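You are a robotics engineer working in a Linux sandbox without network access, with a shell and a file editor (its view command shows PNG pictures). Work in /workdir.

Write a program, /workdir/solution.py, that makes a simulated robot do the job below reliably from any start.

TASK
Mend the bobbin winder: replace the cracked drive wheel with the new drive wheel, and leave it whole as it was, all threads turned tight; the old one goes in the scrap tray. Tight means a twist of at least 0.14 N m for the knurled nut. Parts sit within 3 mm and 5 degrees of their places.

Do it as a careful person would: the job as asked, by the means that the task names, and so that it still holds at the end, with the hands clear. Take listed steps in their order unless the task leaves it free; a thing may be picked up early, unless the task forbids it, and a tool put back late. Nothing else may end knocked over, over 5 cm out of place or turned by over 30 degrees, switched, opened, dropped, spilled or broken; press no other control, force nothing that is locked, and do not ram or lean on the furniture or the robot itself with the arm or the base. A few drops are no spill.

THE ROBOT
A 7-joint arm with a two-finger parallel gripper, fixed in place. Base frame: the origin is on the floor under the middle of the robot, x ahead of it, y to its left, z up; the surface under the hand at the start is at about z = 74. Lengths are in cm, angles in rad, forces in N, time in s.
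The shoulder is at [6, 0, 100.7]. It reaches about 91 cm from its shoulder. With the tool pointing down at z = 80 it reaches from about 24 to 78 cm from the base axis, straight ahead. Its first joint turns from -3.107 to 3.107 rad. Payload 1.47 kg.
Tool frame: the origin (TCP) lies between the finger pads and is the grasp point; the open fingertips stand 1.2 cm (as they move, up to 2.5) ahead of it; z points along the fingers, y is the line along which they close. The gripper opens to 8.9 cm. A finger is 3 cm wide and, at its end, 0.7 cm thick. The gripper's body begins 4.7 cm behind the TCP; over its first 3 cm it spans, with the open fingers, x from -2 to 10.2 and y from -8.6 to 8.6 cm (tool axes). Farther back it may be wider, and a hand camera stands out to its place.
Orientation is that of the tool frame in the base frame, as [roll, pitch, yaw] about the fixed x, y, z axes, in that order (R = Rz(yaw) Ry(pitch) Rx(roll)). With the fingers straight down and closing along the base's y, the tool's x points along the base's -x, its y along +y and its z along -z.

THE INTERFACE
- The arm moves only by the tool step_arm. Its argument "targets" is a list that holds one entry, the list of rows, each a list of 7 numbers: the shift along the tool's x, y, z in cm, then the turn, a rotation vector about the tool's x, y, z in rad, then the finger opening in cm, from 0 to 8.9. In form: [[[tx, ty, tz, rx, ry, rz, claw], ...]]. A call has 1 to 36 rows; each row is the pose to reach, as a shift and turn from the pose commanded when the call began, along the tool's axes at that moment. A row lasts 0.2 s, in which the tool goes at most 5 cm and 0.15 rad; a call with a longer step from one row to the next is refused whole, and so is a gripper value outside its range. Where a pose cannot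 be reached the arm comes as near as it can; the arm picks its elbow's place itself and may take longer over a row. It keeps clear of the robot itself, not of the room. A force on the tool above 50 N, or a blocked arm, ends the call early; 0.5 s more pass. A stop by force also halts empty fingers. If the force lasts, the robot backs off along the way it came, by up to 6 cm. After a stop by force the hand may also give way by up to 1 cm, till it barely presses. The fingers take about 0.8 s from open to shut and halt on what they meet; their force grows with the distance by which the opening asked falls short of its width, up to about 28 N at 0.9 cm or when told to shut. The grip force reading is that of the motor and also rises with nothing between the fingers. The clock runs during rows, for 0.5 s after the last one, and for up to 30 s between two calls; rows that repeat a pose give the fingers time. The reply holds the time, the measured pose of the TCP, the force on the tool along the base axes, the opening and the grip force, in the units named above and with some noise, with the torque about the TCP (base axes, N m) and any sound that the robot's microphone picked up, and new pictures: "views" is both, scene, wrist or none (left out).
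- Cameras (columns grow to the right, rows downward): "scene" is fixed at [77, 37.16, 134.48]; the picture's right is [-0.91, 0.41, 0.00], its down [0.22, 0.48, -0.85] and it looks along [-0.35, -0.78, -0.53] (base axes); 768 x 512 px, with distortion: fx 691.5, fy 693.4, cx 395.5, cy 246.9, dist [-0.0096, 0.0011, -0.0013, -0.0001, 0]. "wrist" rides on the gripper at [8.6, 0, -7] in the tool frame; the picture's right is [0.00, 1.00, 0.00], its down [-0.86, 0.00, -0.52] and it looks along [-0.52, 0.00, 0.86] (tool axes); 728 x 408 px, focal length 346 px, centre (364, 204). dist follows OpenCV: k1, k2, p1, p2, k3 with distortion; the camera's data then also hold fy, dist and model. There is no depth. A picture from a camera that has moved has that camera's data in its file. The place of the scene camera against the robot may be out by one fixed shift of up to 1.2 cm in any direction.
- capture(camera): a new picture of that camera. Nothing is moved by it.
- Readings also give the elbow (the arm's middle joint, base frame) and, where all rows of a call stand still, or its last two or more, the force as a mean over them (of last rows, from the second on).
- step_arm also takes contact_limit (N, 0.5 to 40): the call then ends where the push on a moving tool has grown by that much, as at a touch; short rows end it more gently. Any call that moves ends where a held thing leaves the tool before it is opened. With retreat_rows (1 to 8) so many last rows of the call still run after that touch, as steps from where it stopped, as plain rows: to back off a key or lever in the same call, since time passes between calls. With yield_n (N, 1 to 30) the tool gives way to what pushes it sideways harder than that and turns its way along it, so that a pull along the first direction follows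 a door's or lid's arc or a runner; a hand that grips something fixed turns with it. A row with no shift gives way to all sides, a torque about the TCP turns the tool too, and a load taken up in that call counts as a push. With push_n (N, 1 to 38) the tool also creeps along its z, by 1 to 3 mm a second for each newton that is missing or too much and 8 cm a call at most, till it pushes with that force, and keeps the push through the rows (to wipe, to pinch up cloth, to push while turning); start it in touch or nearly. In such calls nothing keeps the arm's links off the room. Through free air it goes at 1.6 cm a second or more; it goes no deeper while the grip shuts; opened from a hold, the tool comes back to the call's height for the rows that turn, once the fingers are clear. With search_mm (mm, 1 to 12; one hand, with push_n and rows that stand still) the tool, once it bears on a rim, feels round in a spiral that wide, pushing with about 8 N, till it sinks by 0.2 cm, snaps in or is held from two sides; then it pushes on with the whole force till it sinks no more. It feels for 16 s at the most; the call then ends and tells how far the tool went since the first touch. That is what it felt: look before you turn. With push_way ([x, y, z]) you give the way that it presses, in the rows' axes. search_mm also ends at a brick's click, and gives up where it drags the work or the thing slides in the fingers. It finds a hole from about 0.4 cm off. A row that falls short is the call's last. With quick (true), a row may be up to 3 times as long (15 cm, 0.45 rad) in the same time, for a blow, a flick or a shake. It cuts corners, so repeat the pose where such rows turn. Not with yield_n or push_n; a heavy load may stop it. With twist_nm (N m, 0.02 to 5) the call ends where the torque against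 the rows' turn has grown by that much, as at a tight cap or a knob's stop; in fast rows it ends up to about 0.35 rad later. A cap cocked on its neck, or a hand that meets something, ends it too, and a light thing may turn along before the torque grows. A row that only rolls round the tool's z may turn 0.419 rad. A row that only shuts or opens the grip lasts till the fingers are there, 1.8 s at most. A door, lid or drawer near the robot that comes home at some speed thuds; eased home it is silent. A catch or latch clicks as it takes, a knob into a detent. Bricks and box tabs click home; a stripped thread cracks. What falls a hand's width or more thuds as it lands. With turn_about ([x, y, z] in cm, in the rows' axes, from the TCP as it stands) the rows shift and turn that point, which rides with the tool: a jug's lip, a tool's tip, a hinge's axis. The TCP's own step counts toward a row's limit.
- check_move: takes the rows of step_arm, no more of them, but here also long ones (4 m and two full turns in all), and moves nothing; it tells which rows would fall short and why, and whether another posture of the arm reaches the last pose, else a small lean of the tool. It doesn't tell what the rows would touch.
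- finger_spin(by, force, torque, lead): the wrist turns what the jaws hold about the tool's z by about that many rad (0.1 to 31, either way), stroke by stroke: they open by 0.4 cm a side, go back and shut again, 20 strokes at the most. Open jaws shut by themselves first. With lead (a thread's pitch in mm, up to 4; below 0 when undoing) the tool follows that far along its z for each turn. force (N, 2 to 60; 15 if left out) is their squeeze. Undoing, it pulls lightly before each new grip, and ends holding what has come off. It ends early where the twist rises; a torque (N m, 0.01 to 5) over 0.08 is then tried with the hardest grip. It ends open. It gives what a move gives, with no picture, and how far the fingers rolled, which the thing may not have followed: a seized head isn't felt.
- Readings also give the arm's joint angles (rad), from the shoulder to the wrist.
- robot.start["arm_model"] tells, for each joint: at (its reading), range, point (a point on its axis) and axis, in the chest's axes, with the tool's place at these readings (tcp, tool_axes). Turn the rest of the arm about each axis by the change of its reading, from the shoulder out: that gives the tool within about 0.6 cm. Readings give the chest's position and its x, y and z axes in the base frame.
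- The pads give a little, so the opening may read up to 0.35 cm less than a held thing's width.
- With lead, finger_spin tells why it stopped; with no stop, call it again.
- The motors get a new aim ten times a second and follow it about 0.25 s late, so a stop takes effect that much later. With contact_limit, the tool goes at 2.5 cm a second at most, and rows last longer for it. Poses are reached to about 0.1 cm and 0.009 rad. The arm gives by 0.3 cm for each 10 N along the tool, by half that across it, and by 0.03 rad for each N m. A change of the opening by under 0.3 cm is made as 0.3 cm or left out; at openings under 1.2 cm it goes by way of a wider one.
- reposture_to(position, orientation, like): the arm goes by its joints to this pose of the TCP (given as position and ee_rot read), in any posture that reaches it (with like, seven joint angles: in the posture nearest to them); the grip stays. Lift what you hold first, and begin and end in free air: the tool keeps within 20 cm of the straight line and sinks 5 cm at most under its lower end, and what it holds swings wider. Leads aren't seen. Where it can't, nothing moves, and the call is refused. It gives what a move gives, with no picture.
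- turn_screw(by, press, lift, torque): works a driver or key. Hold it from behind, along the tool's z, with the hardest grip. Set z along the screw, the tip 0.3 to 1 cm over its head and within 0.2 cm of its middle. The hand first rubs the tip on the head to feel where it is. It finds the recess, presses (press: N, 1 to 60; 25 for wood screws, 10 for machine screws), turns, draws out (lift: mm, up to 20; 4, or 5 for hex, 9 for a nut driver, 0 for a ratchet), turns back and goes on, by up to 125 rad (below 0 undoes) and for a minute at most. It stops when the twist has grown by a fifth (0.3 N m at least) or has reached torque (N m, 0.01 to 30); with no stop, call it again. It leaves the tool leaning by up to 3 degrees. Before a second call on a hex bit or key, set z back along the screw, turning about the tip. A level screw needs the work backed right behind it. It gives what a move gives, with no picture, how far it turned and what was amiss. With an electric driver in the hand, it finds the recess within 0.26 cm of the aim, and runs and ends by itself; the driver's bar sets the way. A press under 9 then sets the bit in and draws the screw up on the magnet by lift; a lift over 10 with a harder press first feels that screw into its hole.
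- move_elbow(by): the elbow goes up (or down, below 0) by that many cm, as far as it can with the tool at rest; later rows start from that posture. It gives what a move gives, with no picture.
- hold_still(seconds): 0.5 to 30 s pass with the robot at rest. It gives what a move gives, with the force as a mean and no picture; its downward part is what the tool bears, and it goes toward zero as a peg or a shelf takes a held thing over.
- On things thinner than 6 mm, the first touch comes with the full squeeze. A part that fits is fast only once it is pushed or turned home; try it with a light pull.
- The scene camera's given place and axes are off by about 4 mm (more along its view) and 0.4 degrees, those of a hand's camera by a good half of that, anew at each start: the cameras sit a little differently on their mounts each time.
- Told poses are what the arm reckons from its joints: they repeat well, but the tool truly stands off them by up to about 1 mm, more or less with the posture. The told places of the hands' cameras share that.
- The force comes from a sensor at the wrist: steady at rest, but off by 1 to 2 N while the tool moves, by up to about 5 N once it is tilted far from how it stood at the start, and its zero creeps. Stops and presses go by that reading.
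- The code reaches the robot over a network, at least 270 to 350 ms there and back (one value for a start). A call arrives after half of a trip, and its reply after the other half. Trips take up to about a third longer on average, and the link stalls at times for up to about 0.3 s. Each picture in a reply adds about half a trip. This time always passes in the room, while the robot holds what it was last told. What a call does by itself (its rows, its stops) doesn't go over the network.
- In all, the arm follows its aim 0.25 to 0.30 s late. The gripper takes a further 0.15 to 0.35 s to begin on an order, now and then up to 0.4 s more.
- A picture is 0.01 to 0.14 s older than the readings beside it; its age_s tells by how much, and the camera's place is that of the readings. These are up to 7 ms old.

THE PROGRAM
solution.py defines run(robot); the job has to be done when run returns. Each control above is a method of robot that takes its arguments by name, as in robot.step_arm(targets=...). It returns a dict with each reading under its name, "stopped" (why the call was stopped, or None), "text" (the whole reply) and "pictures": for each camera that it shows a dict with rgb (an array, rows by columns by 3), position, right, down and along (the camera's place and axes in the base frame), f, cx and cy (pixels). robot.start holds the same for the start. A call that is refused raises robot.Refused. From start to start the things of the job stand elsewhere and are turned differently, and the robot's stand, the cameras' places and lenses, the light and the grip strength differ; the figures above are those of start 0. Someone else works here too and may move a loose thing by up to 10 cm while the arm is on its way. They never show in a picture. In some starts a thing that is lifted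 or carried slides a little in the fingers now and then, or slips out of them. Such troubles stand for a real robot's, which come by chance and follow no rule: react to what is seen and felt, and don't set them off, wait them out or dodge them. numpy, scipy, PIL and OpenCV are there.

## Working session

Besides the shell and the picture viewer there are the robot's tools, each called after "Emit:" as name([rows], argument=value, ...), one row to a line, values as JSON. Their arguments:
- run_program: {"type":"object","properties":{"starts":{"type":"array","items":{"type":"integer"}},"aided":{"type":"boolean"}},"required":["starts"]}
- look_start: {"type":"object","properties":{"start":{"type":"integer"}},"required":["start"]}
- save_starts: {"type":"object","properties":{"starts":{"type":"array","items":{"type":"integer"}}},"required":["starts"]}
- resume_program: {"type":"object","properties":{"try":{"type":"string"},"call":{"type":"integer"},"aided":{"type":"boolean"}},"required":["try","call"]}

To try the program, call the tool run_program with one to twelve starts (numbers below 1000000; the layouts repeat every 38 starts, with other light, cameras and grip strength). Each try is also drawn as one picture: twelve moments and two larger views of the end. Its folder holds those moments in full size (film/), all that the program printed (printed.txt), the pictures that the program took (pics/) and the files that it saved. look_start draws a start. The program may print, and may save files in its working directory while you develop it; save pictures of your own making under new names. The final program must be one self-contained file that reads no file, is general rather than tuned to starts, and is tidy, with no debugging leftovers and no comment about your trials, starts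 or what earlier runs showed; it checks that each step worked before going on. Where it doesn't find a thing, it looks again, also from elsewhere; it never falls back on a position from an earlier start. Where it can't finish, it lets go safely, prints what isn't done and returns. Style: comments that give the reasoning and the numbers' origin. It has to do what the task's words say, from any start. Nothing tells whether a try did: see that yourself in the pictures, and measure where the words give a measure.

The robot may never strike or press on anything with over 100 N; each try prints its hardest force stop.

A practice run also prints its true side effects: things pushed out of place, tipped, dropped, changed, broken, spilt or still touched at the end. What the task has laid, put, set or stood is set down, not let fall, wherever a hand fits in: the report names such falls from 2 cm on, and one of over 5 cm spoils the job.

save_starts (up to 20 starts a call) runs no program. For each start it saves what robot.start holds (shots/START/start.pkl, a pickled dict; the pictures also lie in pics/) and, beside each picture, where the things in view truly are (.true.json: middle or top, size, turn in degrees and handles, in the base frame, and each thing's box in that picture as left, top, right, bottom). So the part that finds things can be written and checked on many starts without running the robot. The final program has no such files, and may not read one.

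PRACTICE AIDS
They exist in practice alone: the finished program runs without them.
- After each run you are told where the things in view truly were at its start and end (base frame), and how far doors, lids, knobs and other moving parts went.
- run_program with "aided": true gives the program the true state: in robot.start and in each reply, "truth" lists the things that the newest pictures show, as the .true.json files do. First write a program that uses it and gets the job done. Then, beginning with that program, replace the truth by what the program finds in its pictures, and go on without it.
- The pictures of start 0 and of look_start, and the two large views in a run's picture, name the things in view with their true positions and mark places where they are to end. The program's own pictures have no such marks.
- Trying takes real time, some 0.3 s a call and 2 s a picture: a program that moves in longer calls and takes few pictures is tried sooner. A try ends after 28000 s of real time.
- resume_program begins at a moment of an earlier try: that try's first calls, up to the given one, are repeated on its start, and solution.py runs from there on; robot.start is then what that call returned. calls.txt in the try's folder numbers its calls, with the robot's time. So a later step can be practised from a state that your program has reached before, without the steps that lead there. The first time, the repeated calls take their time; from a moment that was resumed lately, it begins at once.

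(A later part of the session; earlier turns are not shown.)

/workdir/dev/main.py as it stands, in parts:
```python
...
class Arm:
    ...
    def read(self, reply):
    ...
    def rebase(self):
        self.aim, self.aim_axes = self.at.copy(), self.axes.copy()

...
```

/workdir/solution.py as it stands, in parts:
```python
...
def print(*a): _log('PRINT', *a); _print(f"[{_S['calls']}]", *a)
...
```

```bash
cd /workdir; sed -n 450,880p dev/main.py
```

```text
def sightings_of(part, view, winder, block):
    """The places where the picture shows a part resting on the table or on one of the things."""
    table = winder[2] - SEAT

    def can_lie(point, support):
        if support >= SEAT:
            return apart(point, winder) < 1.0
        if support == BLOCK_TOP and (block is None or apart(point, block) > BLOCK_RADIUS):
            return False
        # In shadow, the spindle and the cone look much like the nut.
        return (over_case(unplace(point[:3], winder)) == (support == CASE_TOP)
                and not hidden_by_winder(view, point[:3] + part.height * UP, winder))

    # On the stud, the nut rests on its top or thread; a wheel may catch on the spindle.
    supports = [0, CASE_TOP] + ([BLOCK_TOP] if part in NUTS else [PEG_SEAT, SEAT, SEAT + 1.2])
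    if part is NUT:
        supports += [SEAT + OLD.height, SEAT + STUD]
    # With a heading to choose as well, chance fits come out better.
    headings, sure = (np.arange(12) * np.pi / 12, SURE + 0.1) if part is TOPPLED else ([0], SURE)
    for support in supports:
        points = [p for p in candidates(view, part, table + support, table) if can_lie(p, support)]
        for point in points[:3 if part in NUTS else 8]:
            seen = best_of(measure(view, part.shape, np.r_[point, heading], 0.9, leeway=0.05)
                           for heading in headings)
            if (seen.quality > sure and has_colours_of(part, view, seen.pose)
                    and can_lie(seen.pose, support)):
                yield seen


# ---------------------------------------------------------------------- moving

SHOULDER = np.array([6.0, 0.0, 100.7])
# From the arm's model: with the fingers down the wrist's centre is 7.6 nearer than the
# TCP and 24.7 above it. It gets 64.9 from the shoulder at most; 0.4 is kept in hand.
WRIST_IN, WRIST_UP, STRETCH = 7.6, 24.7, 64.5
WRIST_RANGE = 2.6           # of the last joint; nearer its stops the elbow swings out
PAD_HALF_WIDTH = 1.5
PLAY = 1.2                  # how much wider than a part the fingers open to pass it

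# Held 0.7 off the pads' middle, the nut stands out of their lower corner when the hand
# leans. A cylinder of its shape falls over from 52 degrees on, and back up from 38.
TIPPING_SHIFT, TIPPING_LEAN = 0.7, np.radians(64)

# The hand's heading, the TCP's shift from the part along that, and the width held.
Grip = namedtuple('Grip', 'yaw shift width')


def tip_reach(opening):
    """How far the fingertips stand ahead of the TCP: they swing on 5.5 cm links."""
    return np.sqrt(5.5 ** 2 - (opening / 2 - 0.9) ** 2) - 3.0


def grip_height(part):
    """The TCP over a part's underside such that the shut fingertips stay 0.3 above that."""
    return tip_reach(part.width) + 0.3


def azimuth(point):
    return np.arctan2(*(point[:2] - SHOULDER[:2])[::-1])


def drawn_in(point):
    """The point, brought as near as it must be for the fingers to hang straight down there."""
    reach = np.sqrt(STRETCH ** 2 - (point[2] + WRIST_UP - SHOULDER[2]) ** 2) + WRIST_IN
    return point - max(apart(point, SHOULDER) - reach, 0) * level(azimuth(point))


def within_reach(point):
    """The same, but by lowering the point as long as that gains anything."""
    rise = np.sqrt(max(STRETCH ** 2 - (apart(point, SHOULDER) - WRIST_IN) ** 2, 9.0 ** 2))
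    return drawn_in(np.r_[point[:2], min(point[2], SHOULDER[2] + rise - WRIST_UP)])


def wrist_angle(point, yaw):
    """About what the last joint reads with the fingers down over a point."""
    return wrapped(azimuth(point) - yaw)


def tool_axes(yaw, lean):
    """Fingers down and the camera's side (x) at a heading; a lean lifts that side."""
    upright = np.column_stack([level(yaw), -level(yaw + np.pi / 2), -UP])
    return upright @ Rotation.from_rotvec([0, lean, 0]).as_matrix()


def gap_to(obstacles, pose, boxes):
    """Least gap between top points and boxes (x from, x to, |y| from, |y| to, underside)."""
    x, y, z = unplace(obstacles, pose).T
    gaps = [np.maximum.reduce([x0 - x, x - x1, y0 - abs(y), abs(y) - y1])[z > underside]
            for x0, x1, y0, y1, underside in boxes]
    return np.concatenate(gaps).min(initial=99)


def clearance(obstacles, tcp, yaw, opening):
    """Room for the hand, lowered to `tcp`: its fingertips, fingers, links and body."""
    half = opening / 2
    return gap_to(obstacles, np.r_[tcp, yaw],
                  [(-PAD_HALF_WIDTH, PAD_HALF_WIDTH, half - 0.8, half + 0.7, -2.35),
                   (-PAD_HALF_WIDTH, PAD_HALF_WIDTH, 0, half + 1.5, -0.5),
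                   (-2, 2, 0, half + 3.5, 1.5), (-2, 10.2, 0, 8.6, 4.2)])


def sight_gap(obstacles, point, yaw):
    """Room for the camera's slanting line of sight to a part, from just above it."""
    return gap_to(obstacles, np.r_[point[:3], yaw], [(0, 2.8, 0, 1.2, 2.2), (0, 4.4, 0, 1.2, 4.0)])


class Arm:
    """Moves in base-frame terms. Rows count from the commanded pose, so that is tracked."""

    def __init__(self, robot):
        self.robot, self.opening, self.lean = robot, 8.9, 0.0
        self.held, self.grip = None, None
        self.read(robot.start)
        self.rebase()

    def read(self, reply):
        self.reply, self.joints = reply, reply['joint angles']
        self.at = np.array(reply['position'], float)
        self.axes = Rotation.from_euler('xyz', reply['ee_rot']).as_matrix()
        self.width = reply['grip_width']
        if self.held and self.width < 0.9:  # thinner than any part, whichever way it is held
            name, self.held = self.held.name, None
            self.rebase()
            raise Setback(f'the {name} slipped out of the fingers')
        return reply['stopped'] or ''

    def send(self, control, **arguments):
        """Run one of the robot's controls. Gives the reason why it stopped, if it did."""
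        try:
            return self.read(control(**arguments))
        except self.robot.Refused as refusal:
            raise Balked(f'a move was refused ({refusal})') from None

    def call(self, control, **arguments):
        """The same for routines after which the robot holds the pose that it is in."""
        stopped = self.send(control, **arguments)
        self.rebase()
        return stopped

    def rebase(self):
        self.aim, self.aim_axes = self.at.copy(), self.axes.copy()

    @property
    def yaw(self):
        return np.arctan2(self.aim_axes[1, 0], self.aim_axes[0, 0])

    def held_pose(self):
        """Where the held part is if it has not slid."""
        return np.r_[self.at - self.grip.shift * level(self.yaw) - grip_height(self.held) * UP, self.yaw]

    def fingers(self):
        """Corners of the two fingers, which widen toward their knuckles."""
        half, tip = self.width / 2, tip_reach(self.width)
        outline = [(0, 0), (0.7, 0), (1.5, 3.3), (3.2, 5.5), (0, 6.5)]
        corners = np.array([[x, half + out, tip - back] for out, back in outline
                            for x in (-PAD_HALF_WIDTH, PAD_HALF_WIDTH)])
        return [self.at + (corners * [1, side, 1]) @ self.axes.T for side in (1, -1)]

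    def rows(self, shift, turn, count, **limits):
        rows = [[*map(float, np.r_[shift, turn] * (k + 1) / count), float(self.opening)]
                for k in range(count)]
        return self.send(self.robot.step_arm, targets=[rows], **limits)

    def turn(self, yaw):
        """Roll to a heading, the way round that keeps the last joint within its stops."""
        short = wrapped(self.yaw - yaw)
        ends_at = self.joints[6] + short
        angle = short + 2 * np.pi * np.round((wrist_angle(self.at, yaw) - ends_at) / (2 * np.pi))
        if abs(angle) < 0.3:                # so little is left to the next move
            return
        if self.rows(np.zeros(3), angle * UP, int(np.ceil(abs(angle) / 0.35))):
            self.rebase()
            raise Balked('the hand met something as it turned')
        self.aim_axes = self.aim_axes @ Rotation.from_rotvec(angle * UP).as_matrix()

    def move(self, target, yaw=None, step=3.0, touch=None):
        """Go straight to a point. With `touch` (N), stop on contact and say whether that came."""
        axes = tool_axes(self.yaw if yaw is None else yaw, self.lean)
        limits = {'contact_limit': touch} if touch else {}
        # After a search the commanded pose may lie off the measured one: hence a second go.
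        for tolerance in (0.4, 1.0):
            way, turn = target - self.aim, Rotation.from_matrix(self.aim_axes.T @ axes).as_rotvec()
            count = np.ceil(max(np.linalg.norm(way) / step, np.linalg.norm(turn) / 0.12))
            stopped = self.rows(self.aim_axes.T @ way, turn, int(np.clip(count, 1, 36)), **limits)
            if touch and 'as much as was asked' in stopped:
                # The commanded pose stays on the line of the rows.
                share = np.clip((self.at - self.aim) @ way / max(way @ way, 1e-9), 0, 1)
                self.aim = self.aim + share * way
                self.aim_axes = self.aim_axes @ Rotation.from_rotvec(share * turn).as_matrix()
                return True
            if not stopped and np.linalg.norm(self.at - target) < tolerance:
                self.aim, self.aim_axes = np.array(target, float), axes
                return False
            self.rebase()
            if stopped:
                break
        raise Balked(stopped or 'the place is out of reach')

    def to_height(self, z, **how):
        return self.move(np.r_[self.aim[:2], z], **how)

    def lean_by(self, angle):
        self.lean = angle
        self.move(self.aim)

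    def settle(self, target, yaw):
        """Go to a point and take out what the arm misses it by (it has 0.1 cm of play)."""
        for _ in range(3):
            self.move(target, yaw)
            askew = Rotation.from_matrix(self.axes.T @ self.aim_axes).magnitude()
            if np.linalg.norm(self.at - target) < 0.08 and askew < 0.008:
                return
            self.rebase()
        self.move(target, yaw)

    def jaws(self, opening):
        self.opening = opening
        if opening > 0:
            self.held = None
        self.rows(np.zeros(3), np.zeros(3), 2)

    def feel_in(self):
        """Press with 10 N and circle by up to 4 mm until the held part sinks."""
        self.call(self.robot.step_arm, targets=[[[0.0] * 7] * 4], push_n=10, search_mm=4)

    def spin(self, way, torque):
        """Turn the nut by up to 20 strokes, following its thread. Gives the stop and the rise."""
        self.held = None
        stopped = self.call(self.robot.finger_spin, by=31.0 * way, force=15, torque=torque,
                            lead=10 * PITCH * way)
        self.opening = self.width
        return stopped, -PITCH * self.reply.get('fingers rolled', 0) / (2 * np.pi)


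# --------------------------------------------------------------------- the job

class Job:
    def __init__(self, robot):
        self.robot, self.arm = robot, Arm(robot)
        self.table = 74.0                   # as told; corrected by touching the winder
        self.mount = np.zeros(6)            # the wrist camera's error
        self.view = None                    # its latest picture
        self.winder = self.tray = self.block = None
        self.leaflet = np.empty((0, 3))
        self.bare_spots = []
        self.last_seen = {}                 # poses of the parts that are not in the hand
        self.nut_top = None                 # the nut's height when tight, by touch

    def retry(self, step):
        """Run a step until it gets through without a setback."""
        for _ in range(TRIES):
            try:
                return step()
            except Setback as setback:
                print(f'Setback: {setback}.')
                reason = str(setback)
                self.free_hand()
            if self.arm.held:
                break
        raise Unfinished(reason)

    # ---- getting about

    def look(self):
        picture = self.robot.capture(camera='wrist')['pictures']['wrist']
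        self.view = View(picture, self.mount, self.arm.fingers())
        return self.view

    @property
    def work_yaw(self):
        """The fingers close across the winder, clear of the spindle."""
        heading = self.winder[3]
        return heading if abs(wrist_angle(self.winder, heading)) < WRIST_RANGE else heading + np.pi

    def rise(self, height=TRAVEL):
        """Go up to at least that height over the table, and hang the fingers straight."""
        arm = self.arm
        if arm.lean:
            with suppress(Balked):          # the leaning hand may have stretched the arm
                arm.to_height(max(arm.aim[2], self.table + 9))
            arm.lean_by(0.0)
        top = within_reach(np.r_[arm.aim[:2], self.table + height])
        if top[2] > arm.aim[2] + 0.2:
            arm.move(top)

    def safe_height(self, start, end):
        """How high the hand must be, however it is turned, to pass the things along a way."""
        obstacles = self.obstacles()
        gap = apart(obstacles[:, None], np.linspace(start, end, 30)).min(axis=1)
        # Undersides of the fingers with a part, of their links and of the body, less 1.5 to spare.
        underside = np.select([gap < 5, gap < 8, gap < 15], [-4.2, 0.0, 2.7], np.inf)
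        return np.clip((obstacles[:, 2] - underside).max() - self.table, LOW, TRAVEL)

    def travel(self, point, yaw, height=TRAVEL):
        """Go to a height over a point, passing above everything but the leaflet."""
        arm = self.arm
        goal = within_reach(np.r_[point[:2], self.table + height])
        # A part is carried no higher than each half of the way needs: the less far
        # it can fall, the less far it bounces.
        by_halves = arm.held and apart(arm.aim, goal) > 10
        midway = (arm.aim + goal) / 2 if by_halves else arm.aim
        last_leg = max(height, self.safe_height(midway, goal))
        self.rise(self.safe_height(arm.aim, midway) if by_halves else last_leg)
        # The camera swings out as the hand turns: do that at the end farther from the
        # leaflet. But travelling with the last joint at its stop would twist the whole arm.
        here, there = (apart(self.leaflet, p).min(initial=99) for p in (arm.aim, goal))
        if here >= there or abs(arm.joints[6]) > WRIST_RANGE + 0.2:
            arm.turn(yaw)
        if abs(arm.joints[2]) > 0.6:        # the upper arm has rolled and let the elbow down
            arm.call(self.robot.move_elbow, by=10.0)
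        if by_halves:
            for z in (arm.aim[2], self.table + last_leg):
                arm.move(within_reach(np.r_[midway[:2], z]))
        arm.move(within_reach(np.r_[goal[:2], max(arm.aim[2], goal[2])]))
        arm.turn(yaw)
        if arm.aim[2] > goal[2] + 0.01 or abs(wrapped(arm.yaw - yaw)) > 1e-3:
            arm.move(goal, yaw)

    def overview(self, point):
        """Look at the surroundings of a point from high up, from the robot's side."""
        arm, yaw = self.arm, azimuth(point) - 2.5
        # The camera looks back at a slant, so the hand stands 14 cm off the point.
        goal = drawn_in(np.r_[point[:2], self.table + OVERVIEW] + 14 * level(yaw))
        self.rise()
        if not arm.held:
            arm.opening = 8.9               # the fingers hide least when wide open
        arm.move(drawn_in(np.r_[arm.aim[:2], goal[2]]))
        # Going by the joints also brings the elbow up, wherever it was.
        like = [azimuth(goal), 0, 0, 1.6, 0, 1.4, wrist_angle(goal, yaw)]
        with suppress(Balked):              # then the view from here has to do
            arm.call(self.robot.reposture_to, position=goal.tolist(),
                     orientation=[np.pi, 0.0, float(wrapped(yaw))], like=[float(q) for q in like])
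        return self.look()

    def wider_views(self, point):
        """Overviews of a point, then all round the winder: things roll, and hide behind one another."""
        yield self.overview(point)
        for turn in (np.pi, np.pi / 2, -np.pi / 2, 0):
            yield self.overview(self.winder[:3] + 18 * level(azimuth(self.winder) + turn))

    def obstacles(self, but=None, leaflet=True):
        """Top points of all that the hand has to keep off."""
        found = [place(rectangle(CASE_MIDDLE, CASE_SIZE, CASE_TOP - SEAT), self.winder)]
        found += [place(circle(*post), self.winder) for post in POSTS.values()]
        if leaflet:
            found.append(self.leaflet)
        if self.tray is not None:
            found.append(place(rectangle(0, TRAY_SIZE, TRAY_RIM), self.tray))
        if self.block is not None:
            found.append(circle(*self.block[:2], self.table + BLOCK_TOP, BLOCK_RADIUS))
        found += [circle(*at[:2], at[2] + part.height, part.width / 2)
                  for part, at in self.last_seen.items() if part is not but]
        return np.vstack(found)

    def accessible(self, point):
        """Whether a point is about in reach, and neither on the leaflet nor behind it."""
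        lane = [(-0.7, 0.7, 0, 0.7, 0), (-40, -3, 0, 8.6, 0)]      # the spot, and the hand's way there
        return (apart(point, SHOULDER) < STRETCH + WRIST_IN + 2
                and gap_to(self.leaflet, np.r_[point[:3], azimuth(point)], lane) > 0)

    def headings(self, point):
        """Headings for the hand over a point, every 15 degrees: the usual first, awkward ones last."""
        def effort(yaw):
            angle = wrist_angle(point, yaw)
            return abs(angle) > WRIST_RANGE, abs(angle - wrist_angle(point, self.work_yaw))
        count = 1 if apart(point, self.winder) < 0.5 else 24    # over the stud there is no choice
        return sorted(self.work_yaw + np.arange(count) * np.pi / 12, key=effort)

    def roomiest(self, part, point, *choices):
        """The first grip with 1 cm of room around the hand, else the best; awkward ones at need.

        A later list of grips is turned to only if the earlier ones leave less than 0.4 cm.
        """
        obstacles = self.obstacles(but=part)

        def room(grip):
            tcp = point[:3] + grip.shift * level(grip.yaw) + grip_height(part) * UP
            enough = 1.0 if abs(wrist_angle(tcp, grip.yaw)) < WRIST_RANGE else 0.3
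            return min(clearance(obstacles, tcp, grip.yaw, grip.width + PLAY), enough)
        return max((max(grips, key=room) for grips in choices), key=lambda grip: min(room(grip), 0.4))

    def clear_view(self, part, point, yaws):
        """The first heading from which nothing hides the part, else the best."""
        obstacles = self.obstacles(but=part, leaflet=False)
        above = point[:3] + (TRAVEL - SEAT) * UP
        return max(yaws, key=lambda yaw: (clearance(self.leaflet, above, yaw, 8.9) > 0,
                                          min(sight_gap(obstacles, point, yaw), 0.0)))

    # ---- finding things

    def find_winder(self):
        """Find the winder from high up: where the fixed camera shows it, else all around."""
        hints = [case_in(View(self.robot.capture(camera='scene')['pictures']['scene']), self.table)]
        if self.winder is not None:
            hints.append(self.winder)
        ahead = azimuth(self.arm.at)
        hints += [SHOULDER + 52 * level(ahead + turn) for turn in (0, 0.6, 1.2, -0.6, -1.2)]
        for case in hints:
            for _ in range(2):              # the second look is centred on what the first showed
                if case is not None:
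                    view = self.overview(case)
                    case = case_in(view, self.table)
                if case is not None and self.take_stock(view, case):
                    return view
        raise Unfinished('the winder is not to be seen')

    def take_stock(self, view, case):
        """Find which end of the case the stud is on, and note what stands around."""
        ends = [np.r_[case[:2] - CASE_MIDDLE * level(heading)[:2], self.table + SEAT, heading]
                for heading in (case[3], case[3] + np.pi)]
        seen = best_of(measure(view, shape, end, 2.0, leeway=0.05)
                       for end in ends for shape in (COMPLETE, WITH_WHEEL, BARE))
        if seen.quality < SURE:
            return False
        self.winder = np.r_[seen.pose[:2], self.table + SEAT, seen.pose[3]]
        # The table that the leaflet covers or hides counts as taken, to any height.
        rows, columns = np.nonzero(view.leaflet(self.table)[::5, ::5])
        self.leaflet = view.on_plane(5.0 * np.c_[columns, rows], self.table) + 50 * UP
        tray, _ = tray_in(view, self.table)
        self.tray = self.tray if tray is None else tray

        def bare(point):
            pixels = view.project(np.vstack([circle(*point, radius) for radius in (1.5, 3, 5)]))
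            return view.shows(pixels).all() and view.sample(view.wood, pixels).mean() > 0.95

        # The arm reaches 24 to 78 cm from its base; keep well inside that.
        around = np.vstack([circle(*self.winder[:2], 0, radius, 36) for radius in (12, 15, 18, 22)])
        self.bare_spots = [point for point in around
                           if 42 < apart(point, [0, 0]) < 68 and bare(point + self.table * UP)]
        return True
```

```bash
cd /workdir; sed -n 880,1301p dev/main.py
```

```text
    def sight_winder(self, *shapes):
        """Measure the stud, with what should be on it, from just above: the winder is loose."""
        for _ in range(3):
            self.travel(self.winder, self.work_yaw)
            view = self.look()
            seen = best_of(measure(view, shape, self.winder, 1.2) for shape in shapes)
            if seen.quality > SURE:
                shift = apart(seen.pose, self.winder)
                self.winder = fit_pose([seen.edges], seen.pose, self.table + SEAT, 0.02)
                if shift < 0.6:
                    return view
            else:
                self.find_winder()
        raise Setback('the stud does not look as it should')

    def calibrate(self):
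        """Learn how the wrist camera really sits, and the exact height of the winder."""
        self.sight_winder(COMPLETE)
        edge_sets, way = [], np.sign(wrist_angle(self.winder, self.work_yaw))
        for quarter in (0, 1, 2):
            self.travel(self.winder, self.work_yaw + way * quarter * np.pi / 2, TRAVEL - 1)
            seen = measure(self.look(), COMPLETE, self.winder, 1.2)
            if seen.quality < SURE - 0.1:   # from the side, more of the rims lie in shadow
                raise Setback('the nut is not to be made out')
            edge_sets.append(seen.edges)
        self.nut_top = self.feel_nut_top()
        if self.nut_top is None:
            raise Setback('the nut is not there to touch')
        self.winder[2] = self.nut_top - NUT.height - OLD.height
        self.winder, self.mount = fit_mount(edge_sets, self.winder)
        self.table = self.winder[2] - SEAT

    def feel_nut_top(self):
        """Touch the nut from above with nearly shut fingers. Gives None if it is not there."""
        arm, opening = self.arm, 1.2
        expected = self.winder[2] + OLD.height + NUT.height + tip_reach(opening)
        self.travel(self.winder, self.work_yaw, TRAVEL - 1)
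        arm.jaws(opening)
        touched = arm.to_height(expected - 1.2, step=0.1, touch=3)    # 0.6 short of the wheel
        top = arm.at[2] - tip_reach(opening)
        arm.to_height(arm.aim[2] + 1.5)
        return top if touched else None

    def spot(self, view, *kinds):
        """Note and name the part that the picture shows most clearly, of those given."""
        found, best = None, None
        for part in kinds:
            seen = best_of(seen for seen in sightings_of(part, view, self.winder, self.block)
                           if self.accessible(seen.pose))
            if seen and (best is None or seen.quality > best.quality):
                found, best = part, seen
            if best and best.quality > 0.85:
                break
        if found:
            self.forget(*kinds)
            self.last_seen[found] = best.pose
        return found

    def forget(self, *parts):
        for part in parts:
            self.last_seen.pop(part, None)

    def find(self, *kinds):
        """Look for a part where it was last, then farther afield, and make sure from close by."""
        last = next((part for part in kinds if part in self.last_seen), None)
        middle = self.last_seen.get(last, self.winder)

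        def leads():
            yield last
            for view in self.wider_views(middle):
                case = case_in(view, self.table)
                if case is not None and apart(case, place([CASE_MIDDLE, 0, 0], self.winder)) > 2:
                    self.take_stock(view, case)     # the winder itself may have been moved
                yield self.spot(view, *kinds)

        for part in filter(None, leads()):
            pose = self.last_seen[part]
            self.travel(pose, self.clear_view(part, pose, self.headings(pose)), TRAVEL + 1)
            self.arm.jaws(8.9)
            part = self.spot(self.look(), *kinds)
            if part:
                return part
        raise Unfinished(f'the {kinds[0].name} is not to be seen')

    def on_stud(self, part):
        return part in self.last_seen and apart(self.last_seen[part], self.winder) < 0.5

    def in_tray(self, part):
        """Whether the part just found lies within the tray's outline in that picture."""
        view, (x, y) = self.view, self.last_seen[part][:2]
        pixels = view.project(np.array([[x, y, self.table + TRAY_FLOOR]]))
        outlines = (outline for outline, _, _ in view.patches(view.crimson, self.table, 30))
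        return view.sample(view.filled(outlines), pixels)[0] > 0

    def hover_over_tray(self):
        """Stand over the tray's middle, with the hand turned so that it fits in."""
        for _ in range(4):
            if self.tray is not None:
                grips = [Grip(yaw, 0, OLD.width) for yaw in self.headings(self.tray)]
                self.travel(self.tray, self.roomiest(OLD, self.tray, grips).yaw, TRAVEL + 3)
                self.tray, whole = tray_in(self.look(), self.table)
                if whole and apart(self.tray, self.arm.aim) < 2.5:
                    return
            if self.tray is None:
                trays = (tray_in(view, self.table)[0] for view in self.wider_views(self.winder))
                self.tray = next((tray for tray in trays if tray is not None), None)
        raise Unfinished('the scrap tray is not to be seen')

    # ---- handling parts

    def choose_grip(self, part):
        """The best way to take a part where it lies. Shifted grips fit next to a wall."""
        pose = self.last_seen[part]

        def grips(yaws, shifts, width=part.width):
            return [Grip(yaw, shift, width) for shift in shifts for yaw in yaws]

        # A lying nut is taken across its wall, best with the camera at its closed end.
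        yaws = [pose[3], pose[3] + np.pi] if part is TOPPLED else self.headings(pose)
        choices = [grips(yaws, [0] if self.on_stud(part) else [0, 0.8, -0.8])]
        if part in (UPENDED, TOPPLED):
            choices.insert(0, grips(yaws, [TIPPING_SHIFT]))
        if part is TOPPLED:                 # any way that fits: it turns into line as the fingers shut
            choices.append(grips(self.headings(pose), [0, 0.9, -0.9], DIAGONAL))
        return self.roomiest(part, pose, *choices)

    def locate(self, part, yaw, opening):
        """Measure a part from two heights, the second as low as the hand has room."""
        arm, pose = self.arm, self.last_seen[part]
        self.travel(pose, yaw)
        arm.jaws(opening)
        first = measure(self.look(), part.shape, pose, 2.0, leeway=1.0)
        if first.quality < SURE:
            raise Setback(f'the {part.name} is not where it was')
        low, obstacles = first.pose[:3] + (grip_height(part) + 3.2) * UP, self.obstacles(but=part)
        while low[2] < arm.aim[2] - 1 and clearance(obstacles, low, yaw, opening) < 0.2:
            low = low + UP
        if arm.move(low, yaw, touch=5):
            raise Setback(f'something is in the way of the {part.name}')
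        second = measure(self.look(), part.shape, first.pose, 0.5)
        if second.quality < SURE:
            raise Setback(f'the {part.name} is not where it was')
        pose = fit_pose([first.edges, second.edges], second.pose, second.pose[2], 1.0)
        pose[2] = max(pose[2], self.table)
        if part is TOPPLED:                 # from down here, the end on the camera's side shows
            pose[3] += np.pi * (np.cos(pose[3] - yaw) < 0)
            pose[3] += np.pi * shows_hole(self.view, part, pose)
        self.last_seen[part] = pose

    def pick(self, part):
        """Take a part by its sides and lift it."""
        arm, pose = self.arm, self.last_seen[part]
        grip = self.choose_grip(part)
        view_yaw = self.clear_view(part, pose, [grip.yaw] + self.headings(pose))
        self.locate(part, view_yaw, grip.width + PLAY)
        pose = self.last_seen[part]
        if part is TOPPLED:                 # its heading now points to its closed end
            grip = self.choose_grip(part)
        tcp = pose[:3] + grip.shift * level(grip.yaw) + grip_height(part) * UP
        room = clearance(self.obstacles(but=part, leaflet=False), tcp, grip.yaw, grip.width + PLAY)
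        if room < -0.3 and not self.on_stud(part):
            raise Setback(f'the fingers have no room around the {part.name}')
        if abs(wrapped(arm.yaw - grip.yaw)) > 0.3:
            self.travel(tcp, grip.yaw)
        if arm.opening != grip.width + PLAY:
            arm.jaws(grip.width + PLAY)
        arm.settle(np.r_[tcp[:2], max(arm.aim[2] - 1, tcp[2] + 2.2)], grip.yaw)
        if arm.to_height(tcp[2], step=0.4, touch=5):
            raise Setback(f'the fingers met something at the {part.name}')
        self.take_hold(part, grip)

    def take_hold(self, part, grip):
        arm = self.arm
        arm.jaws(0)
        narrowest = NUT.height if grip.width == DIAGONAL else grip.width
        if not narrowest - 0.4 < arm.width < grip.width + 0.4:
            raise Setback(f'the fingers missed the {part.name}')
        arm.held, arm.grip = part, grip
        self.forget(part)
        # Slowly at first: the part may have to slide off a stud or peg.
        arm.to_height(arm.aim[2] + 2.8, step=0.4)

    def in_hand(self, view=None):
        """Where the held part is now, by sight: it may have slid in the fingers."""
        arm, part = self.arm, self.arm.held
        ways = np.array([level(arm.yaw), UP])
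        seen = measure(view or self.look(), part.shape, arm.held_pose(), 1.2, ways=ways)
        if seen.quality < SURE:
            raise Setback(f'the {part.name} sits askew in the fingers')
        return seen.pose[:3]

    def set_down(self, support):
        """Lower the held part until it bears on something at about that height; let go."""
        arm, part = self.arm, self.arm.held
        rest = support + grip_height(part)
        touched = arm.to_height(rest + 1.5, touch=4) or arm.to_height(rest - 0.8, step=0.15, touch=3)
        if not touched or arm.at[2] > rest + 1.6:
            self.bare_spots = [point for point in self.bare_spots if apart(point, arm.at) > 5]
            raise Setback(f'the {part.name} found no place to stand')
        self.last_seen[part] = np.r_[arm.at[:2], support, arm.yaw]
        arm.jaws(arm.grip.width + 0.9)
        self.rise()

    def best_spot(self, yaws_at, length):
        """A bare spot nearby and a heading there, with a clear lane of that length behind the hand."""
        arm, obstacles = self.arm, self.obstacles()
        # The hand's body reaches 8.6 to its sides and 13.4 to its corners. Upright, it
        # passes over whatever is lower than 7.
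        wanted = 11 if length else np.where(obstacles[:, 2:] > self.table + 6.8, 15, 8)

        def merit(spot, yaw):
            lane = np.linspace(spot, spot - length * level(yaw), 5)
            room = (apart(obstacles[:, None], lane) - wanted).min(initial=0)
            turn = abs(wrist_angle(spot, yaw) - wrist_angle(arm.aim, arm.yaw))
            # Weighed in cm of room: a short way with little turning, and a spot near the
            # winder (so not at the table's edge) but well off the leaflet.
            return (room - 0.1 * apart(spot, arm.aim) - turn - 0.15 * apart(spot, self.winder)
                    + 0.2 * apart(self.leaflet, spot).min(initial=25))
        options = [(spot + self.table * UP, yaw) for spot in self.bare_spots for yaw in yaws_at(spot)
                   if apart(spot - length * level(yaw), SHOULDER) < STRETCH - 2]
        if not options:
            raise Unfinished('there is no free place on the table')
        return max(options, key=lambda option: merit(*option))

    def park(self, heading=None):
        """Put the held part on a free patch of table, with the hand at about that heading."""
        arm = self.arm
        heading = arm.yaw if heading is None else heading
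        spot, _ = self.best_spot(lambda spot: [heading], 0)
        yaws = sorted(self.headings(spot), key=lambda yaw: abs(wrapped(yaw - heading)))
        grips = [arm.grip._replace(yaw=yaw) for yaw in yaws]
        self.travel(spot, self.roomiest(arm.held, spot, grips).yaw, LOW)
        self.set_down(self.table)

    def tip_over(self):
        """Set the held nut down leaning so far that it falls on by a quarter turn in all."""
        # The hand leans across the arm's plane, where the elbow stays high. It then lies
        # low over a lane that runs 25 cm back from the spot, with the wrist at its end.
        turns = np.array([-1.95, -1.55, -1.15, 1.15, 1.55, 1.95])
        self.travel(*self.best_spot(lambda spot: azimuth(spot) + turns, 25), LOW)
        self.arm.lean_by(TIPPING_LEAN)
        self.set_down(self.table)

    def free_hand(self):
        """Put down whatever is held, and rise clear."""
        arm = self.arm
        for last_try in (False, False, True):
            try:
                if arm.held and last_try:   # onto whatever is below
                    arm.to_height(self.table + grip_height(arm.held) - 0.8, step=0.3, touch=3)
                elif arm.held:
                    self.park()
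                if arm.opening == 0:
                    arm.jaws(min(max(arm.width + 0.9, 3.4), 8.9))
                return self.rise()
            except (Setback, Unfinished) as trouble:
                print(f'While clearing the hand: {trouble}.')

    # ---- the nut

    def straddle_nut(self, underside):
        """Stand with open fingers on either side of the nut, exactly on the stud's axis."""
        arm, tcp = self.arm, np.r_[self.winder[:2], underside + grip_height(NUT)]
        arm.jaws(NUT.width + PLAY)
        arm.turn(self.work_yaw)
        if arm.aim[2] > tcp[2] + 1:
            arm.settle(tcp + 2.2 * UP, self.work_yaw)
            if arm.move(tcp, step=0.4, touch=5):
                raise Setback('the fingers met something at the nut')
        arm.settle(tcp, self.work_yaw)

    def spin_nut(self, way, torque):
        """One spell of turning the nut on (1) or off (-1). Gives the reason why it stopped."""
        underside = self.last_seen[NUT][2]
        self.straddle_nut(underside)
        stopped, rise = self.arm.spin(way, torque)
        if 'shut on nothing' in stopped:
            self.forget(NUT)
            raise Setback('the nut is gone from the stud')
        self.note_nut_at(underside + rise)
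        return stopped

    def note_nut_at(self, underside):
        z = np.clip(underside, self.winder[2] + OLD.height, self.winder[2] + STUD)
        self.last_seen[NUT] = np.r_[self.winder[:2], z, 0]

    def unscrew_nut(self):
        """Spin the nut off its stud and end up holding it. Its six turns take three spells."""
        self.sight_winder(COMPLETE, WITH_WHEEL)
        for torque in (0.6, 0.6, 0.6, 1.2, 1.2, 1.2):
            if 'come off' in self.spin_nut(-1, torque):
                return self.take_hold(NUT, Grip(self.arm.yaw, 0, NUT.width))
        raise Setback('the nut does not come off')

    def fetch_nut(self):
        """End up holding the nut with its hole down, wherever and however it lies."""
        arm = self.arm
        for _ in range(8):                  # out of a corner, turned round, and two quarter turns
            part = NUT if self.on_stud(NUT) else self.find(*NUTS)
            if self.on_stud(NUT):           # it may have caught the thread, so never just pull
                return self.unscrew_nut()
            self.pick(part)
            if part is NUT:
                return
            if arm.grip[1:] != (TIPPING_SHIFT, NUT.width):
                self.park()                 # in the open, where the grip for tipping fits
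            elif part is TOPPLED and shows_hole(self.look(), part, arm.held_pose()):
                # Tipping lifts the camera's side, which has to be the closed end.
                self.park(self.work_yaw + np.pi)
            else:
                self.tip_over()
        raise Setback('the nut will not stand on its open end')

    def line_up(self, shape):
        """Bring the held part to 0.8 over the stud, which should look like `shape`."""
        arm = self.arm
        at = self.in_hand(self.sight_winder(shape))
        # The arm has 0.1 cm of play, so each round settles for a little less.
        for tolerance in (0.05, 0.07, 0.1, 0.12, 0.15):
            arm.move(arm.aim + self.winder[:3] + (STUD + 0.8) * UP - at)
            at = self.in_hand()
            if apart(at, self.winder) < tolerance:
                return at
        raise Setback(f'the {arm.held.name} does not line up with the stud')

    # ---- the steps

    def survey(self):
        if self.spot(self.find_winder(), NEW):
            self.block = self.last_seen[NEW]
        self.calibrate()
        self.last_seen[OLD] = self.winder.copy()
        self.note_nut_at(self.nut_top - NUT.height)
        if not self.bare_spots:
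            raise Setback('there is no free place to put the nut')

    def remove_nut(self):
        """Take the nut off and leave it on the table, out of the way."""
        for _ in range(3):
            if not self.on_stud(NUT):
                part = self.find(*NUTS)
                if self.last_seen[part][2] < self.table + 0.6 and not self.in_tray(part):
                    return
            self.fetch_nut()
            self.park()
        raise Setback('the nut does not stay on the table')

    def scrap_old_wheel(self):
        """Lift the cracked wheel off the stud and lay it in the tray."""
        for _ in range(3):
            self.find(OLD)
            if self.in_tray(OLD):
                return
            self.pick(OLD)
            self.hover_over_tray()
            self.arm.move(np.r_[self.tray[:2], self.arm.aim[2]])
            self.set_down(self.table + TRAY_FLOOR)
        raise Setback('the cracked wheel does not stay in the tray')

    def fit_new_wheel(self):
        """Slide the new wheel down the stud, onto the collar."""
        arm = self.arm
        for _ in range(3):
            self.find(NEW)
            if self.on_stud(NEW) and self.last_seen[NEW][2] < self.winder[2] + 0.3:
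                return
            self.pick(NEW)
            at = self.line_up(BARE)
            arm.to_height(arm.aim[2] + self.winder[2] - at[2] - 0.5, step=0.12, touch=6)
            # The fit is close, and the tyre only just passes the spindle, so it may catch.
            searches = 0
            while self.in_hand()[2] > self.winder[2] + 0.25:
                if searches == 3:
                    raise Setback('the new wheel does not go down on the stud')
                arm.feel_in()
                searches += 1
            self.last_seen[NEW] = self.winder.copy()
            arm.jaws(NEW.width + PLAY)
        raise Setback('the new wheel does not stay seated')

    def fit_nut(self):
        """Set the nut on the stud, spin it tight, and feel that it is down as far as it was."""
        arm = self.arm
        self.fetch_nut()                    # off the stud again, if an attempt has failed there
        at = self.line_up(WITH_WHEEL)
        if not arm.to_height(arm.aim[2] + self.winder[2] + NEW.height - at[2], step=0.1, touch=4):
            raise Setback('the nut did not meet the stud')
        at = self.in_hand()
        if apart(at, self.winder) > 0.25:
            raise Setback('the nut slid off the end of the stud')
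        self.note_nut_at(at[2])
        # Three spells take it down. The sixth asks for less, in case the pads slip early.
        tight = any('rose to the torque' in self.spin_nut(1, torque) for torque in [TIGHT] * 5 + [0.19])
        top = self.feel_nut_top()
        if top is None:
            self.forget(NUT)
            raise Setback('the nut is gone from the stud')
        self.note_nut_at(top - NUT.height)
        if top > self.nut_top + 0.15:
            raise Setback('the nut is not down on the wheel')
        if not tight:
            raise Setback('the nut does not come tight')


def run(robot):
    job = Job(robot)
    steps = [('finding the winder', job.survey), ('setting the nut aside', job.remove_nut),
             ('scrapping the cracked wheel', job.scrap_old_wheel),
             ('fitting the new wheel', job.fit_new_wheel), ('tightening the nut', job.fit_nut)]
    outcome = 'The new wheel is on, the nut is tight and the cracked wheel is in the scrap tray.'
    for index, (_, step) in enumerate(steps):
        try:
            job.retry(step)
        except Unfinished as reason:
            left = ', '.join(name for name, _ in steps[index:])
            outcome = f'Stopped, as {reason}. Not done: {left}.'
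            break
    job.free_hand()
    with suppress(Balked):
        job.rise(TRAVEL + 8)
    print(outcome)
```

```bash
cd /workdir; cp dev/main.py dev/main_v8_before.py; python3 - <<'EOF'
p='dev/main.py'
s=open(p).read()
old="""        # After a search the commanded pose may lie off the measured one: hence a second go.
        for tolerance in (0.4, 1.0):"""
new="""        # After a search the commanded pose may lie a little off the measured one, so a
        # miss of up to 2 cm gets a second go.
        for tolerance in (0.4, 1.0):"""
assert s.count(old)==1
s=s.replace(old,new)
old="""            if not stopped and np.linalg.norm(self.at - target) < tolerance:
                self.aim, self.aim_axes = np.array(target, float), axes
                return False
            self.rebase()
            if stopped:
                break
"""
new="""            miss = np.linalg.norm(self.at - target)
            if not stopped and miss < tolerance:
                self.aim, self.aim_axes = np.array(target, float), axes
                return False
            self.rebase()
            if stopped or miss > 2:
                break
"""
assert s.count(old)==1
s=s.replace(old,new)
open(p,'w').write(s)
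EOF
cp dev/main.py solution.py; python3 -c "import solution; print(solution.run)"; python3 -m pyflakes solution.py 2>&1 | head; grep -n "truth\|open(\|pickle\|imwrite" solution.py; diff dev/main_v8_before.py solution.py
```

```text
<function run at 0x7f715b9b6ac0>
python3.13: No module named pyflakes
629c629,630
<         # After a search the commanded pose may lie off the measured one: hence a second go.
---
>         # After a search the commanded pose may lie a little off the measured one, so a
>         # miss of up to 2 cm gets a second go.
640c641,642
<             if not stopped and np.linalg.norm(self.at - target) < tolerance:
---
>             miss = np.linalg.norm(self.at - target)
>             if not stopped and miss < tolerance:
644c646
<             if stopped:
---
>             if stopped or miss > 2:
```

Emit:
run_program(starts=[248,249,250,251,252,253,254,255,256,257,258,259])

```text
start 248: the program ran to its end; ended at 560 s after 166 calls; force stops 0; side effects: none; picture: runs/032_start248/film.png
truly, at the start (base frame, cm): new drive wheel middle [68.0, -29.3, 76.8], turned -7.0 degrees; knurled nut middle [56.9, -35.7, 82.5], turned -135.0 degrees; cracked drive wheel middle [56.9, -35.7, 80.9], turned -135.0 degrees; winder scrap top [34.1, -50.1, 74.4], turned -163.0 degrees
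truly, at the end (base frame, cm): new drive wheel middle [56.9, -35.6, 80.9], turned -7.0 degrees; knurled nut middle [56.9, -35.7, 82.5], turned -59.0 degrees; cracked drive wheel middle [34.1, -50.1, 75.1], turned -135.0 degrees; winder scrap top [34.1, -50.1, 74.4], turned -163.0 degrees; bobbin winder middle [53.4, -39.2, 79.0], turned -135.0 degrees; peg block middle [68.0, -29.2, 75.3], turned -97.0 degrees; scrap tray middle [34.1, -50.1, 75.5], turned -163.0 degrees; leaflet middle [68.1, -67.1, 87.3], turned -122.0 degrees
Setback: the knurled nut is not where it was.
The new wheel is on, the nut is tight and the cracked wheel is in the scrap tray.

start 249: the program ran to its end; ended at 554 s after 156 calls; force stops 0; side effects: none; picture: runs/032_start249/film.png
truly, at the start (base frame, cm): new drive wheel middle [51.6, -16.9, 76.8], turned -49.0 degrees; knurled nut middle [49.9, -35.7, 82.5], turned -135.0 degrees; cracked drive wheel middle [49.9, -35.7, 80.9], turned -135.0 degrees; winder scrap top [26.8, -49.0, 74.4], turned -166.0 degrees; bobbin winder middle [46.3, -39.2, 79.0], turned -135.0 degrees; scrap tray middle [26.8, -49.0, 75.5], turned -166.0 degrees; peg block middle [51.6, -16.9, 75.3], turned -139.0 degrees
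truly, at the end (base frame, cm): new drive wheel middle [49.9, -35.7, 80.9], turned -53.0 degrees; knurled nut middle [49.9, -35.7, 82.5], turned -62.0 degrees; cracked drive wheel middle [26.7, -48.9, 75.1], turned -135.0 degrees; winder scrap top [26.8, -49.0, 74.4], turned -166.0 degrees; bobbin winder middle [46.3, -39.2, 79.0], turned -135.0 degrees; peg block middle [51.6, -16.9, 75.3], turned -139.0 degrees; leaflet middle [70.6, -54.7, 87.3], turned -131.0 degrees; scrap tray middle [26.8, -49.0, 75.5], turned -166.0 degrees
The new wheel is on, the nut is tight and the cracked wheel is in the scrap tray.

start 250: the program ran to its end; ended at 610 s after 185 calls; force stops 0; side effects: none; picture: runs/032_start250/film.png
truly, at the start (base frame, cm): new drive wheel middle [54.2, -20.8, 76.8], turned -27.0 degrees; knurled nut middle [49.9, -35.7, 82.5], turned -135.0 degrees; cracked drive wheel middle [49.9, -35.7, 80.9], turned -135.0 degrees; winder scrap top [30.6, -52.1, 74.4], turned -146.0 degrees; scrap tray middle [30.6, -52.1, 75.5], turned -146.0 degrees; bobbin winder middle [46.3, -39.2, 79.0], turned -135.0 degrees
truly, at the end (base frame, cm): new drive wheel middle [49.9, -35.7, 80.9], turned -30.0 degrees; knurled nut middle [49.9, -35.7, 82.5], turned -68.0 degrees; cracked drive wheel middle [30.6, -52.2, 75.1], turned -135.0 degrees; winder scrap top [30.6, -52.1, 74.4], turned -146.0 degrees; bobbin winder middle [46.3, -39.2, 79.0], turned -135.0 degrees; peg block middle [54.2, -20.8, 75.3], turned -117.0 degrees; leaflet middle [56.2, -64.1, 87.3], turned -122.0 degrees; scrap tray middle [30.6, -52.1, 75.5], turned -146.0 degrees
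Setback: the knurled nut slipped out of the fingers.
The new wheel is on, the nut is tight and the cracked wheel is in the scrap tray.

start 251: the program ran to its end; ended at 555 s after 157 calls; force stops 0; side effects: none; picture: runs/032_start251/film.png
truly, at the start (base frame, cm): new drive wheel middle [63.3, -23.0, 76.8], turned -32.0 degrees; knurled nut middle [60.5, -39.2, 82.5], turned -135.0 degrees; cracked drive wheel middle [60.5, -39.2, 80.9], turned -135.0 degrees; winder scrap top [41.2, -54.4, 74.4], turned -141.0 degrees; peg block middle [63.3, -23.0, 75.3], turned -122.0 degrees
truly, at the end (base frame, cm): new drive wheel middle [60.5, -39.2, 80.9], turned -31.0 degrees; knurled nut middle [60.4, -39.2, 82.5], turned -66.0 degrees; cracked drive wheel middle [41.2, -54.5, 75.1], turned -135.0 degrees; winder scrap top [41.3, -54.4, 74.4], turned -141.0 degrees; bobbin winder middle [56.9, -42.7, 79.0], turned -135.0 degrees; peg block middle [63.4, -23.0, 75.3], turned -122.0 degrees; leaflet middle [73.9, -62.5, 87.3], turned -152.0 degrees; scrap tray middle [41.3, -54.4, 75.5], turned -141.0 degrees
The new wheel is on, the nut is tight and the cracked wheel is in the scrap tray.

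start 252: the program ran to its end; ended at 571 s after 162 calls; force stops 0; side effects: none; picture: runs/032_start252/film.png
truly, at the start (base frame, cm): new drive wheel middle [56.7, -29.1, 76.8], turned -38.0 degrees; knurled nut middle [46.3, -39.2, 82.5], turned -135.0 degrees; cracked drive wheel middle [46.3, -39.2, 80.9], turned -135.0 degrees; winder scrap top [30.1, -57.2, 74.4], turned -139.0 degrees; scrap tray middle [30.1, -57.2, 75.5], turned -139.0 degrees
truly, at the end (base frame, cm): new drive wheel middle [46.3, -39.2, 80.9], turned -38.0 degrees; knurled nut middle [46.3, -39.2, 82.5], turned 9.0 degrees; cracked drive wheel middle [30.1, -57.3, 75.1], turned -135.0 degrees; winder scrap top [30.1, -57.2, 74.4], turned -139.0 degrees; bobbin winder middle [42.8, -42.8, 79.0], turned -135.0 degrees; peg block middle [56.6, -29.1, 75.3], turned -128.0 degrees; scrap tray middle [30.1, -57.2, 75.5], turned -139.0 degrees; leaflet middle [56.0, -70.4, 87.3], turned -117.0 degrees
The new wheel is on, the nut is tight and the cracked wheel is in the scrap tray.

start 253: the program ran to its end; ended at 539 s after 156 calls; force stops 0; side effects: none; picture: runs/032_start253/film.png
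truly, at the start (base frame, cm): new drive wheel middle [63.0, -19.5, 76.8], turned -52.0 degrees; knurled nut middle [49.9, -28.6, 82.5], turned -135.0 degrees; cracked drive wheel middle [49.9, -28.6, 80.9], turned -135.0 degrees; winder scrap top [36.4, -48.4, 74.4], turned -144.0 degrees; bobbin winder middle [46.3, -32.2, 79.0], turned -135.0 degrees; peg block middle [63.0, -19.5, 75.3], turned -142.0 degrees; scrap tray middle [36.4, -48.4, 75.5], turned -144.0 degrees
truly, at the end (base frame, cm): new drive wheel middle [49.9, -28.7, 80.9], turned -52.0 degrees; knurled nut middle [49.9, -28.6, 82.5], turned 31.0 degrees; cracked drive wheel middle [36.5, -48.4, 75.1], turned -135.0 degrees; winder scrap top [36.4, -48.4, 74.4], turned -144.0 degrees; bobbin winder middle [46.3, -32.2, 79.0], turned -135.0 degrees; peg block middle [63.1, -19.6, 75.3], turned -142.0 degrees; scrap tray middle [36.4, -48.4, 75.5], turned -144.0 degrees; leaflet middle [62.9, -56.5, 87.3], turned -125.0 degrees
The new wheel is on, the nut is tight and the cracked wheel is in the scrap tray.

start 254: the program ran to its end; ended at 565 s after 159 calls; force stops 0; side effects: none; picture: runs/032_start254/film.png
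truly, at the start (base frame, cm): new drive wheel middle [66.3, -24.9, 76.8], turned -21.0 degrees; knurled nut middle [60.5, -39.2, 82.5], turned -135.0 degrees; cracked drive wheel middle [60.5, -39.2, 80.9], turned -135.0 degrees; winder scrap top [40.2, -54.4, 74.4], turned -130.0 degrees; peg block middle [66.3, -24.9, 75.3], turned -111.0 degrees
truly, at the end (base frame, cm): new drive wheel middle [60.5, -39.2, 80.9], turned -21.0 degrees; knurled nut middle [60.5, -39.2, 82.5], turned -71.0 degrees; cracked drive wheel middle [40.2, -54.5, 75.1], turned -135.0 degrees; winder scrap top [40.2, -54.4, 74.4], turned -130.0 degrees; bobbin winder middle [57.0, -42.7, 79.0], turned -135.0 degrees; peg block middle [66.3, -24.9, 75.3], turned -111.0 degrees; leaflet middle [65.4, -63.0, 87.3], turned -138.0 degrees; scrap tray middle [40.2, -54.4, 75.5], turned -130.0 degrees
The new wheel is on, the nut is tight and the cracked wheel is in the scrap tray.

start 255: the program ran to its end; ended at 599 s after 192 calls; force stops 0; side effects: none; picture: runs/032_start255/film.png
truly, at the start (base frame, cm): new drive wheel middle [51.2, -24.6, 76.8], turned -46.0 degrees; knurled nut middle [53.4, -39.2, 82.5], turned -135.0 degrees; cracked drive wheel middle [53.4, -39.2, 80.9], turned -135.0 degrees; winder scrap top [35.5, -52.8, 74.4], turned -130.0 degrees; scrap tray middle [35.5, -52.8, 75.5], turned -130.0 degrees
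truly, at the end (base frame, cm): new drive wheel middle [53.4, -39.2, 80.9], turned -45.0 degrees; knurled nut middle [53.4, -39.2, 82.5], turned -62.0 degrees; cracked drive wheel middle [35.5, -52.9, 75.1], turned -135.0 degrees; winder scrap top [35.5, -52.8, 74.4], turned -130.0 degrees; bobbin winder middle [49.9, -42.7, 79.0], turned -135.0 degrees; peg block middle [51.1, -24.5, 75.3], turned -136.0 degrees; scrap tray middle [35.5, -52.8, 75.5], turned -130.0 degrees; leaflet middle [58.3, -69.9, 87.3], turned -118.0 degrees
Setback: the knurled nut is not where it was.
The new wheel is on, the nut is tight and the cracked wheel is in the scrap tray.

start 256: the program ran to its end; ended at 578 s after 176 calls; force stops 0; side effects: none; picture: runs/032_start256/film.png
truly, at the start (base frame, cm): new drive wheel middle [55.5, -25.4, 76.8], turned -75.0 degrees; knurled nut middle [64.0, -35.7, 82.5], turned -135.0 degrees; cracked drive wheel middle [64.0, -35.7, 80.9], turned -135.0 degrees; winder scrap top [40.9, -49.5, 74.4], turned -130.0 degrees; scrap tray middle [40.9, -49.5, 75.5], turned -130.0 degrees; peg block middle [55.5, -25.4, 75.3], turned -165.0 degrees; bobbin winder middle [60.5, -39.2, 79.0], turned -135.0 degrees
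truly, at the end (base frame, cm): new drive wheel middle [63.9, -35.6, 80.9], turned -75.0 degrees; knurled nut middle [64.0, -35.6, 82.5], turned -47.0 degrees; cracked drive wheel middle [40.9, -49.6, 75.1], turned -135.0 degrees; winder scrap top [40.9, -49.5, 74.4], turned -130.0 degrees; bobbin winder middle [60.5, -39.2, 79.0], turned -135.0 degrees; leaflet middle [74.9, -53.6, 87.3], turned -138.0 degrees; peg block middle [55.5, -25.4, 75.3], turned -165.0 degrees; scrap tray middle [40.9, -49.5, 75.5], turned -130.0 degrees
The new wheel is on, the nut is tight and the cracked wheel is in the scrap tray.

start 257: the program ran to its end; ended at 567 s after 172 calls; force stops 0; side effects: none; picture: runs/032_start257/film.png
truly, at the start (base frame, cm): new drive wheel middle [64.3, -19.4, 76.8], turned -39.0 degrees; knurled nut middle [53.4, -32.2, 82.5], turned -135.0 degrees; cracked drive wheel middle [53.4, -32.2, 80.9], turned -135.0 degrees; winder scrap top [41.1, -51.7, 74.4], turned -141.0 degrees; peg block middle [64.3, -19.4, 75.3], turned -129.0 degrees; bobbin winder middle [49.9, -35.7, 79.0], turned -135.0 degrees
truly, at the end (base frame, cm): new drive wheel middle [53.3, -32.1, 80.9], turned -38.0 degrees; knurled nut middle [53.3, -32.0, 82.5], turned 37.0 degrees; cracked drive wheel middle [41.0, -51.7, 75.1], turned -135.0 degrees; winder scrap top [41.1, -51.7, 74.4], turned -141.0 degrees; bobbin winder middle [49.8, -35.6, 79.0], turned -134.0 degrees; peg block middle [64.3, -19.3, 75.3], turned -129.0 degrees; scrap tray middle [41.1, -51.7, 75.5], turned -141.0 degrees; leaflet middle [66.8, -62.2, 87.3], turned -153.0 degrees
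Setback: the knurled nut is not where it was.
The new wheel is on, the nut is tight and the cracked wheel is in the scrap tray.

start 258: the program ran to its end; ended at 559 s after 158 calls; force stops 0; side effects: none; picture: runs/032_start258/film.png
truly, at the start (base frame, cm): new drive wheel middle [53.0, -22.5, 76.8], turned -49.0 degrees; knurled nut middle [60.5, -32.1, 82.5], turned -135.0 degrees; cracked drive wheel middle [60.5, -32.1, 80.9], turned -135.0 degrees; winder scrap top [42.1, -50.6, 74.4], turned -165.0 degrees; peg block middle [53.0, -22.5, 75.3], turned -139.0 degrees
truly, at the end (base frame, cm): new drive wheel middle [60.4, -32.1, 80.9], turned -49.0 degrees; knurled nut middle [60.5, -32.1, 82.5], turned -37.0 degrees; cracked drive wheel middle [42.1, -50.6, 75.1], turned -135.0 degrees; winder scrap top [42.1, -50.6, 74.4], turned -165.0 degrees; bobbin winder middle [56.9, -35.7, 79.0], turned -135.0 degrees; peg block middle [53.0, -22.5, 75.3], turned -139.0 degrees; scrap tray middle [42.1, -50.6, 75.5], turned -165.0 degrees; leaflet middle [75.3, -61.7, 87.3], turned -137.0 degrees
The new wheel is on, the nut is tight and the cracked wheel is in the scrap tray.

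start 259: the program ran to its end; ended at 582 s after 185 calls; force stops 0; side effects: none; picture: runs/032_start259/film.png
truly, at the start (base frame, cm): new drive wheel middle [47.9, -24.4, 76.8], turned -38.0 degrees; knurled nut middle [56.9, -35.7, 82.5], turned -135.0 degrees; cracked drive wheel middle [56.9, -35.7, 80.9], turned -135.0 degrees; winder scrap top [33.3, -49.0, 74.4], turned -152.0 degrees; scrap tray middle [33.3, -49.0, 75.5], turned -152.0 degrees
truly, at the end (base frame, cm): new drive wheel middle [56.9, -35.7, 80.9], turned -38.0 degrees; knurled nut middle [56.9, -35.7, 82.5], turned 67.0 degrees; cracked drive wheel middle [33.3, -49.1, 75.1], turned -135.0 degrees; winder scrap top [33.3, -49.0, 74.4], turned -152.0 degrees; bobbin winder middle [53.4, -39.2, 79.0], turned -135.0 degrees; peg block middle [47.9, -24.4, 75.3], turned -128.0 degrees; leaflet middle [78.6, -53.8, 87.3], turned -119.0 degrees; scrap tray middle [33.3, -49.0, 75.5], turned -152.0 degrees
Setback: the knurled nut is not where it was.
The new wheel is on, the nut is tight and the cracked wheel is in the scrap tray.
```

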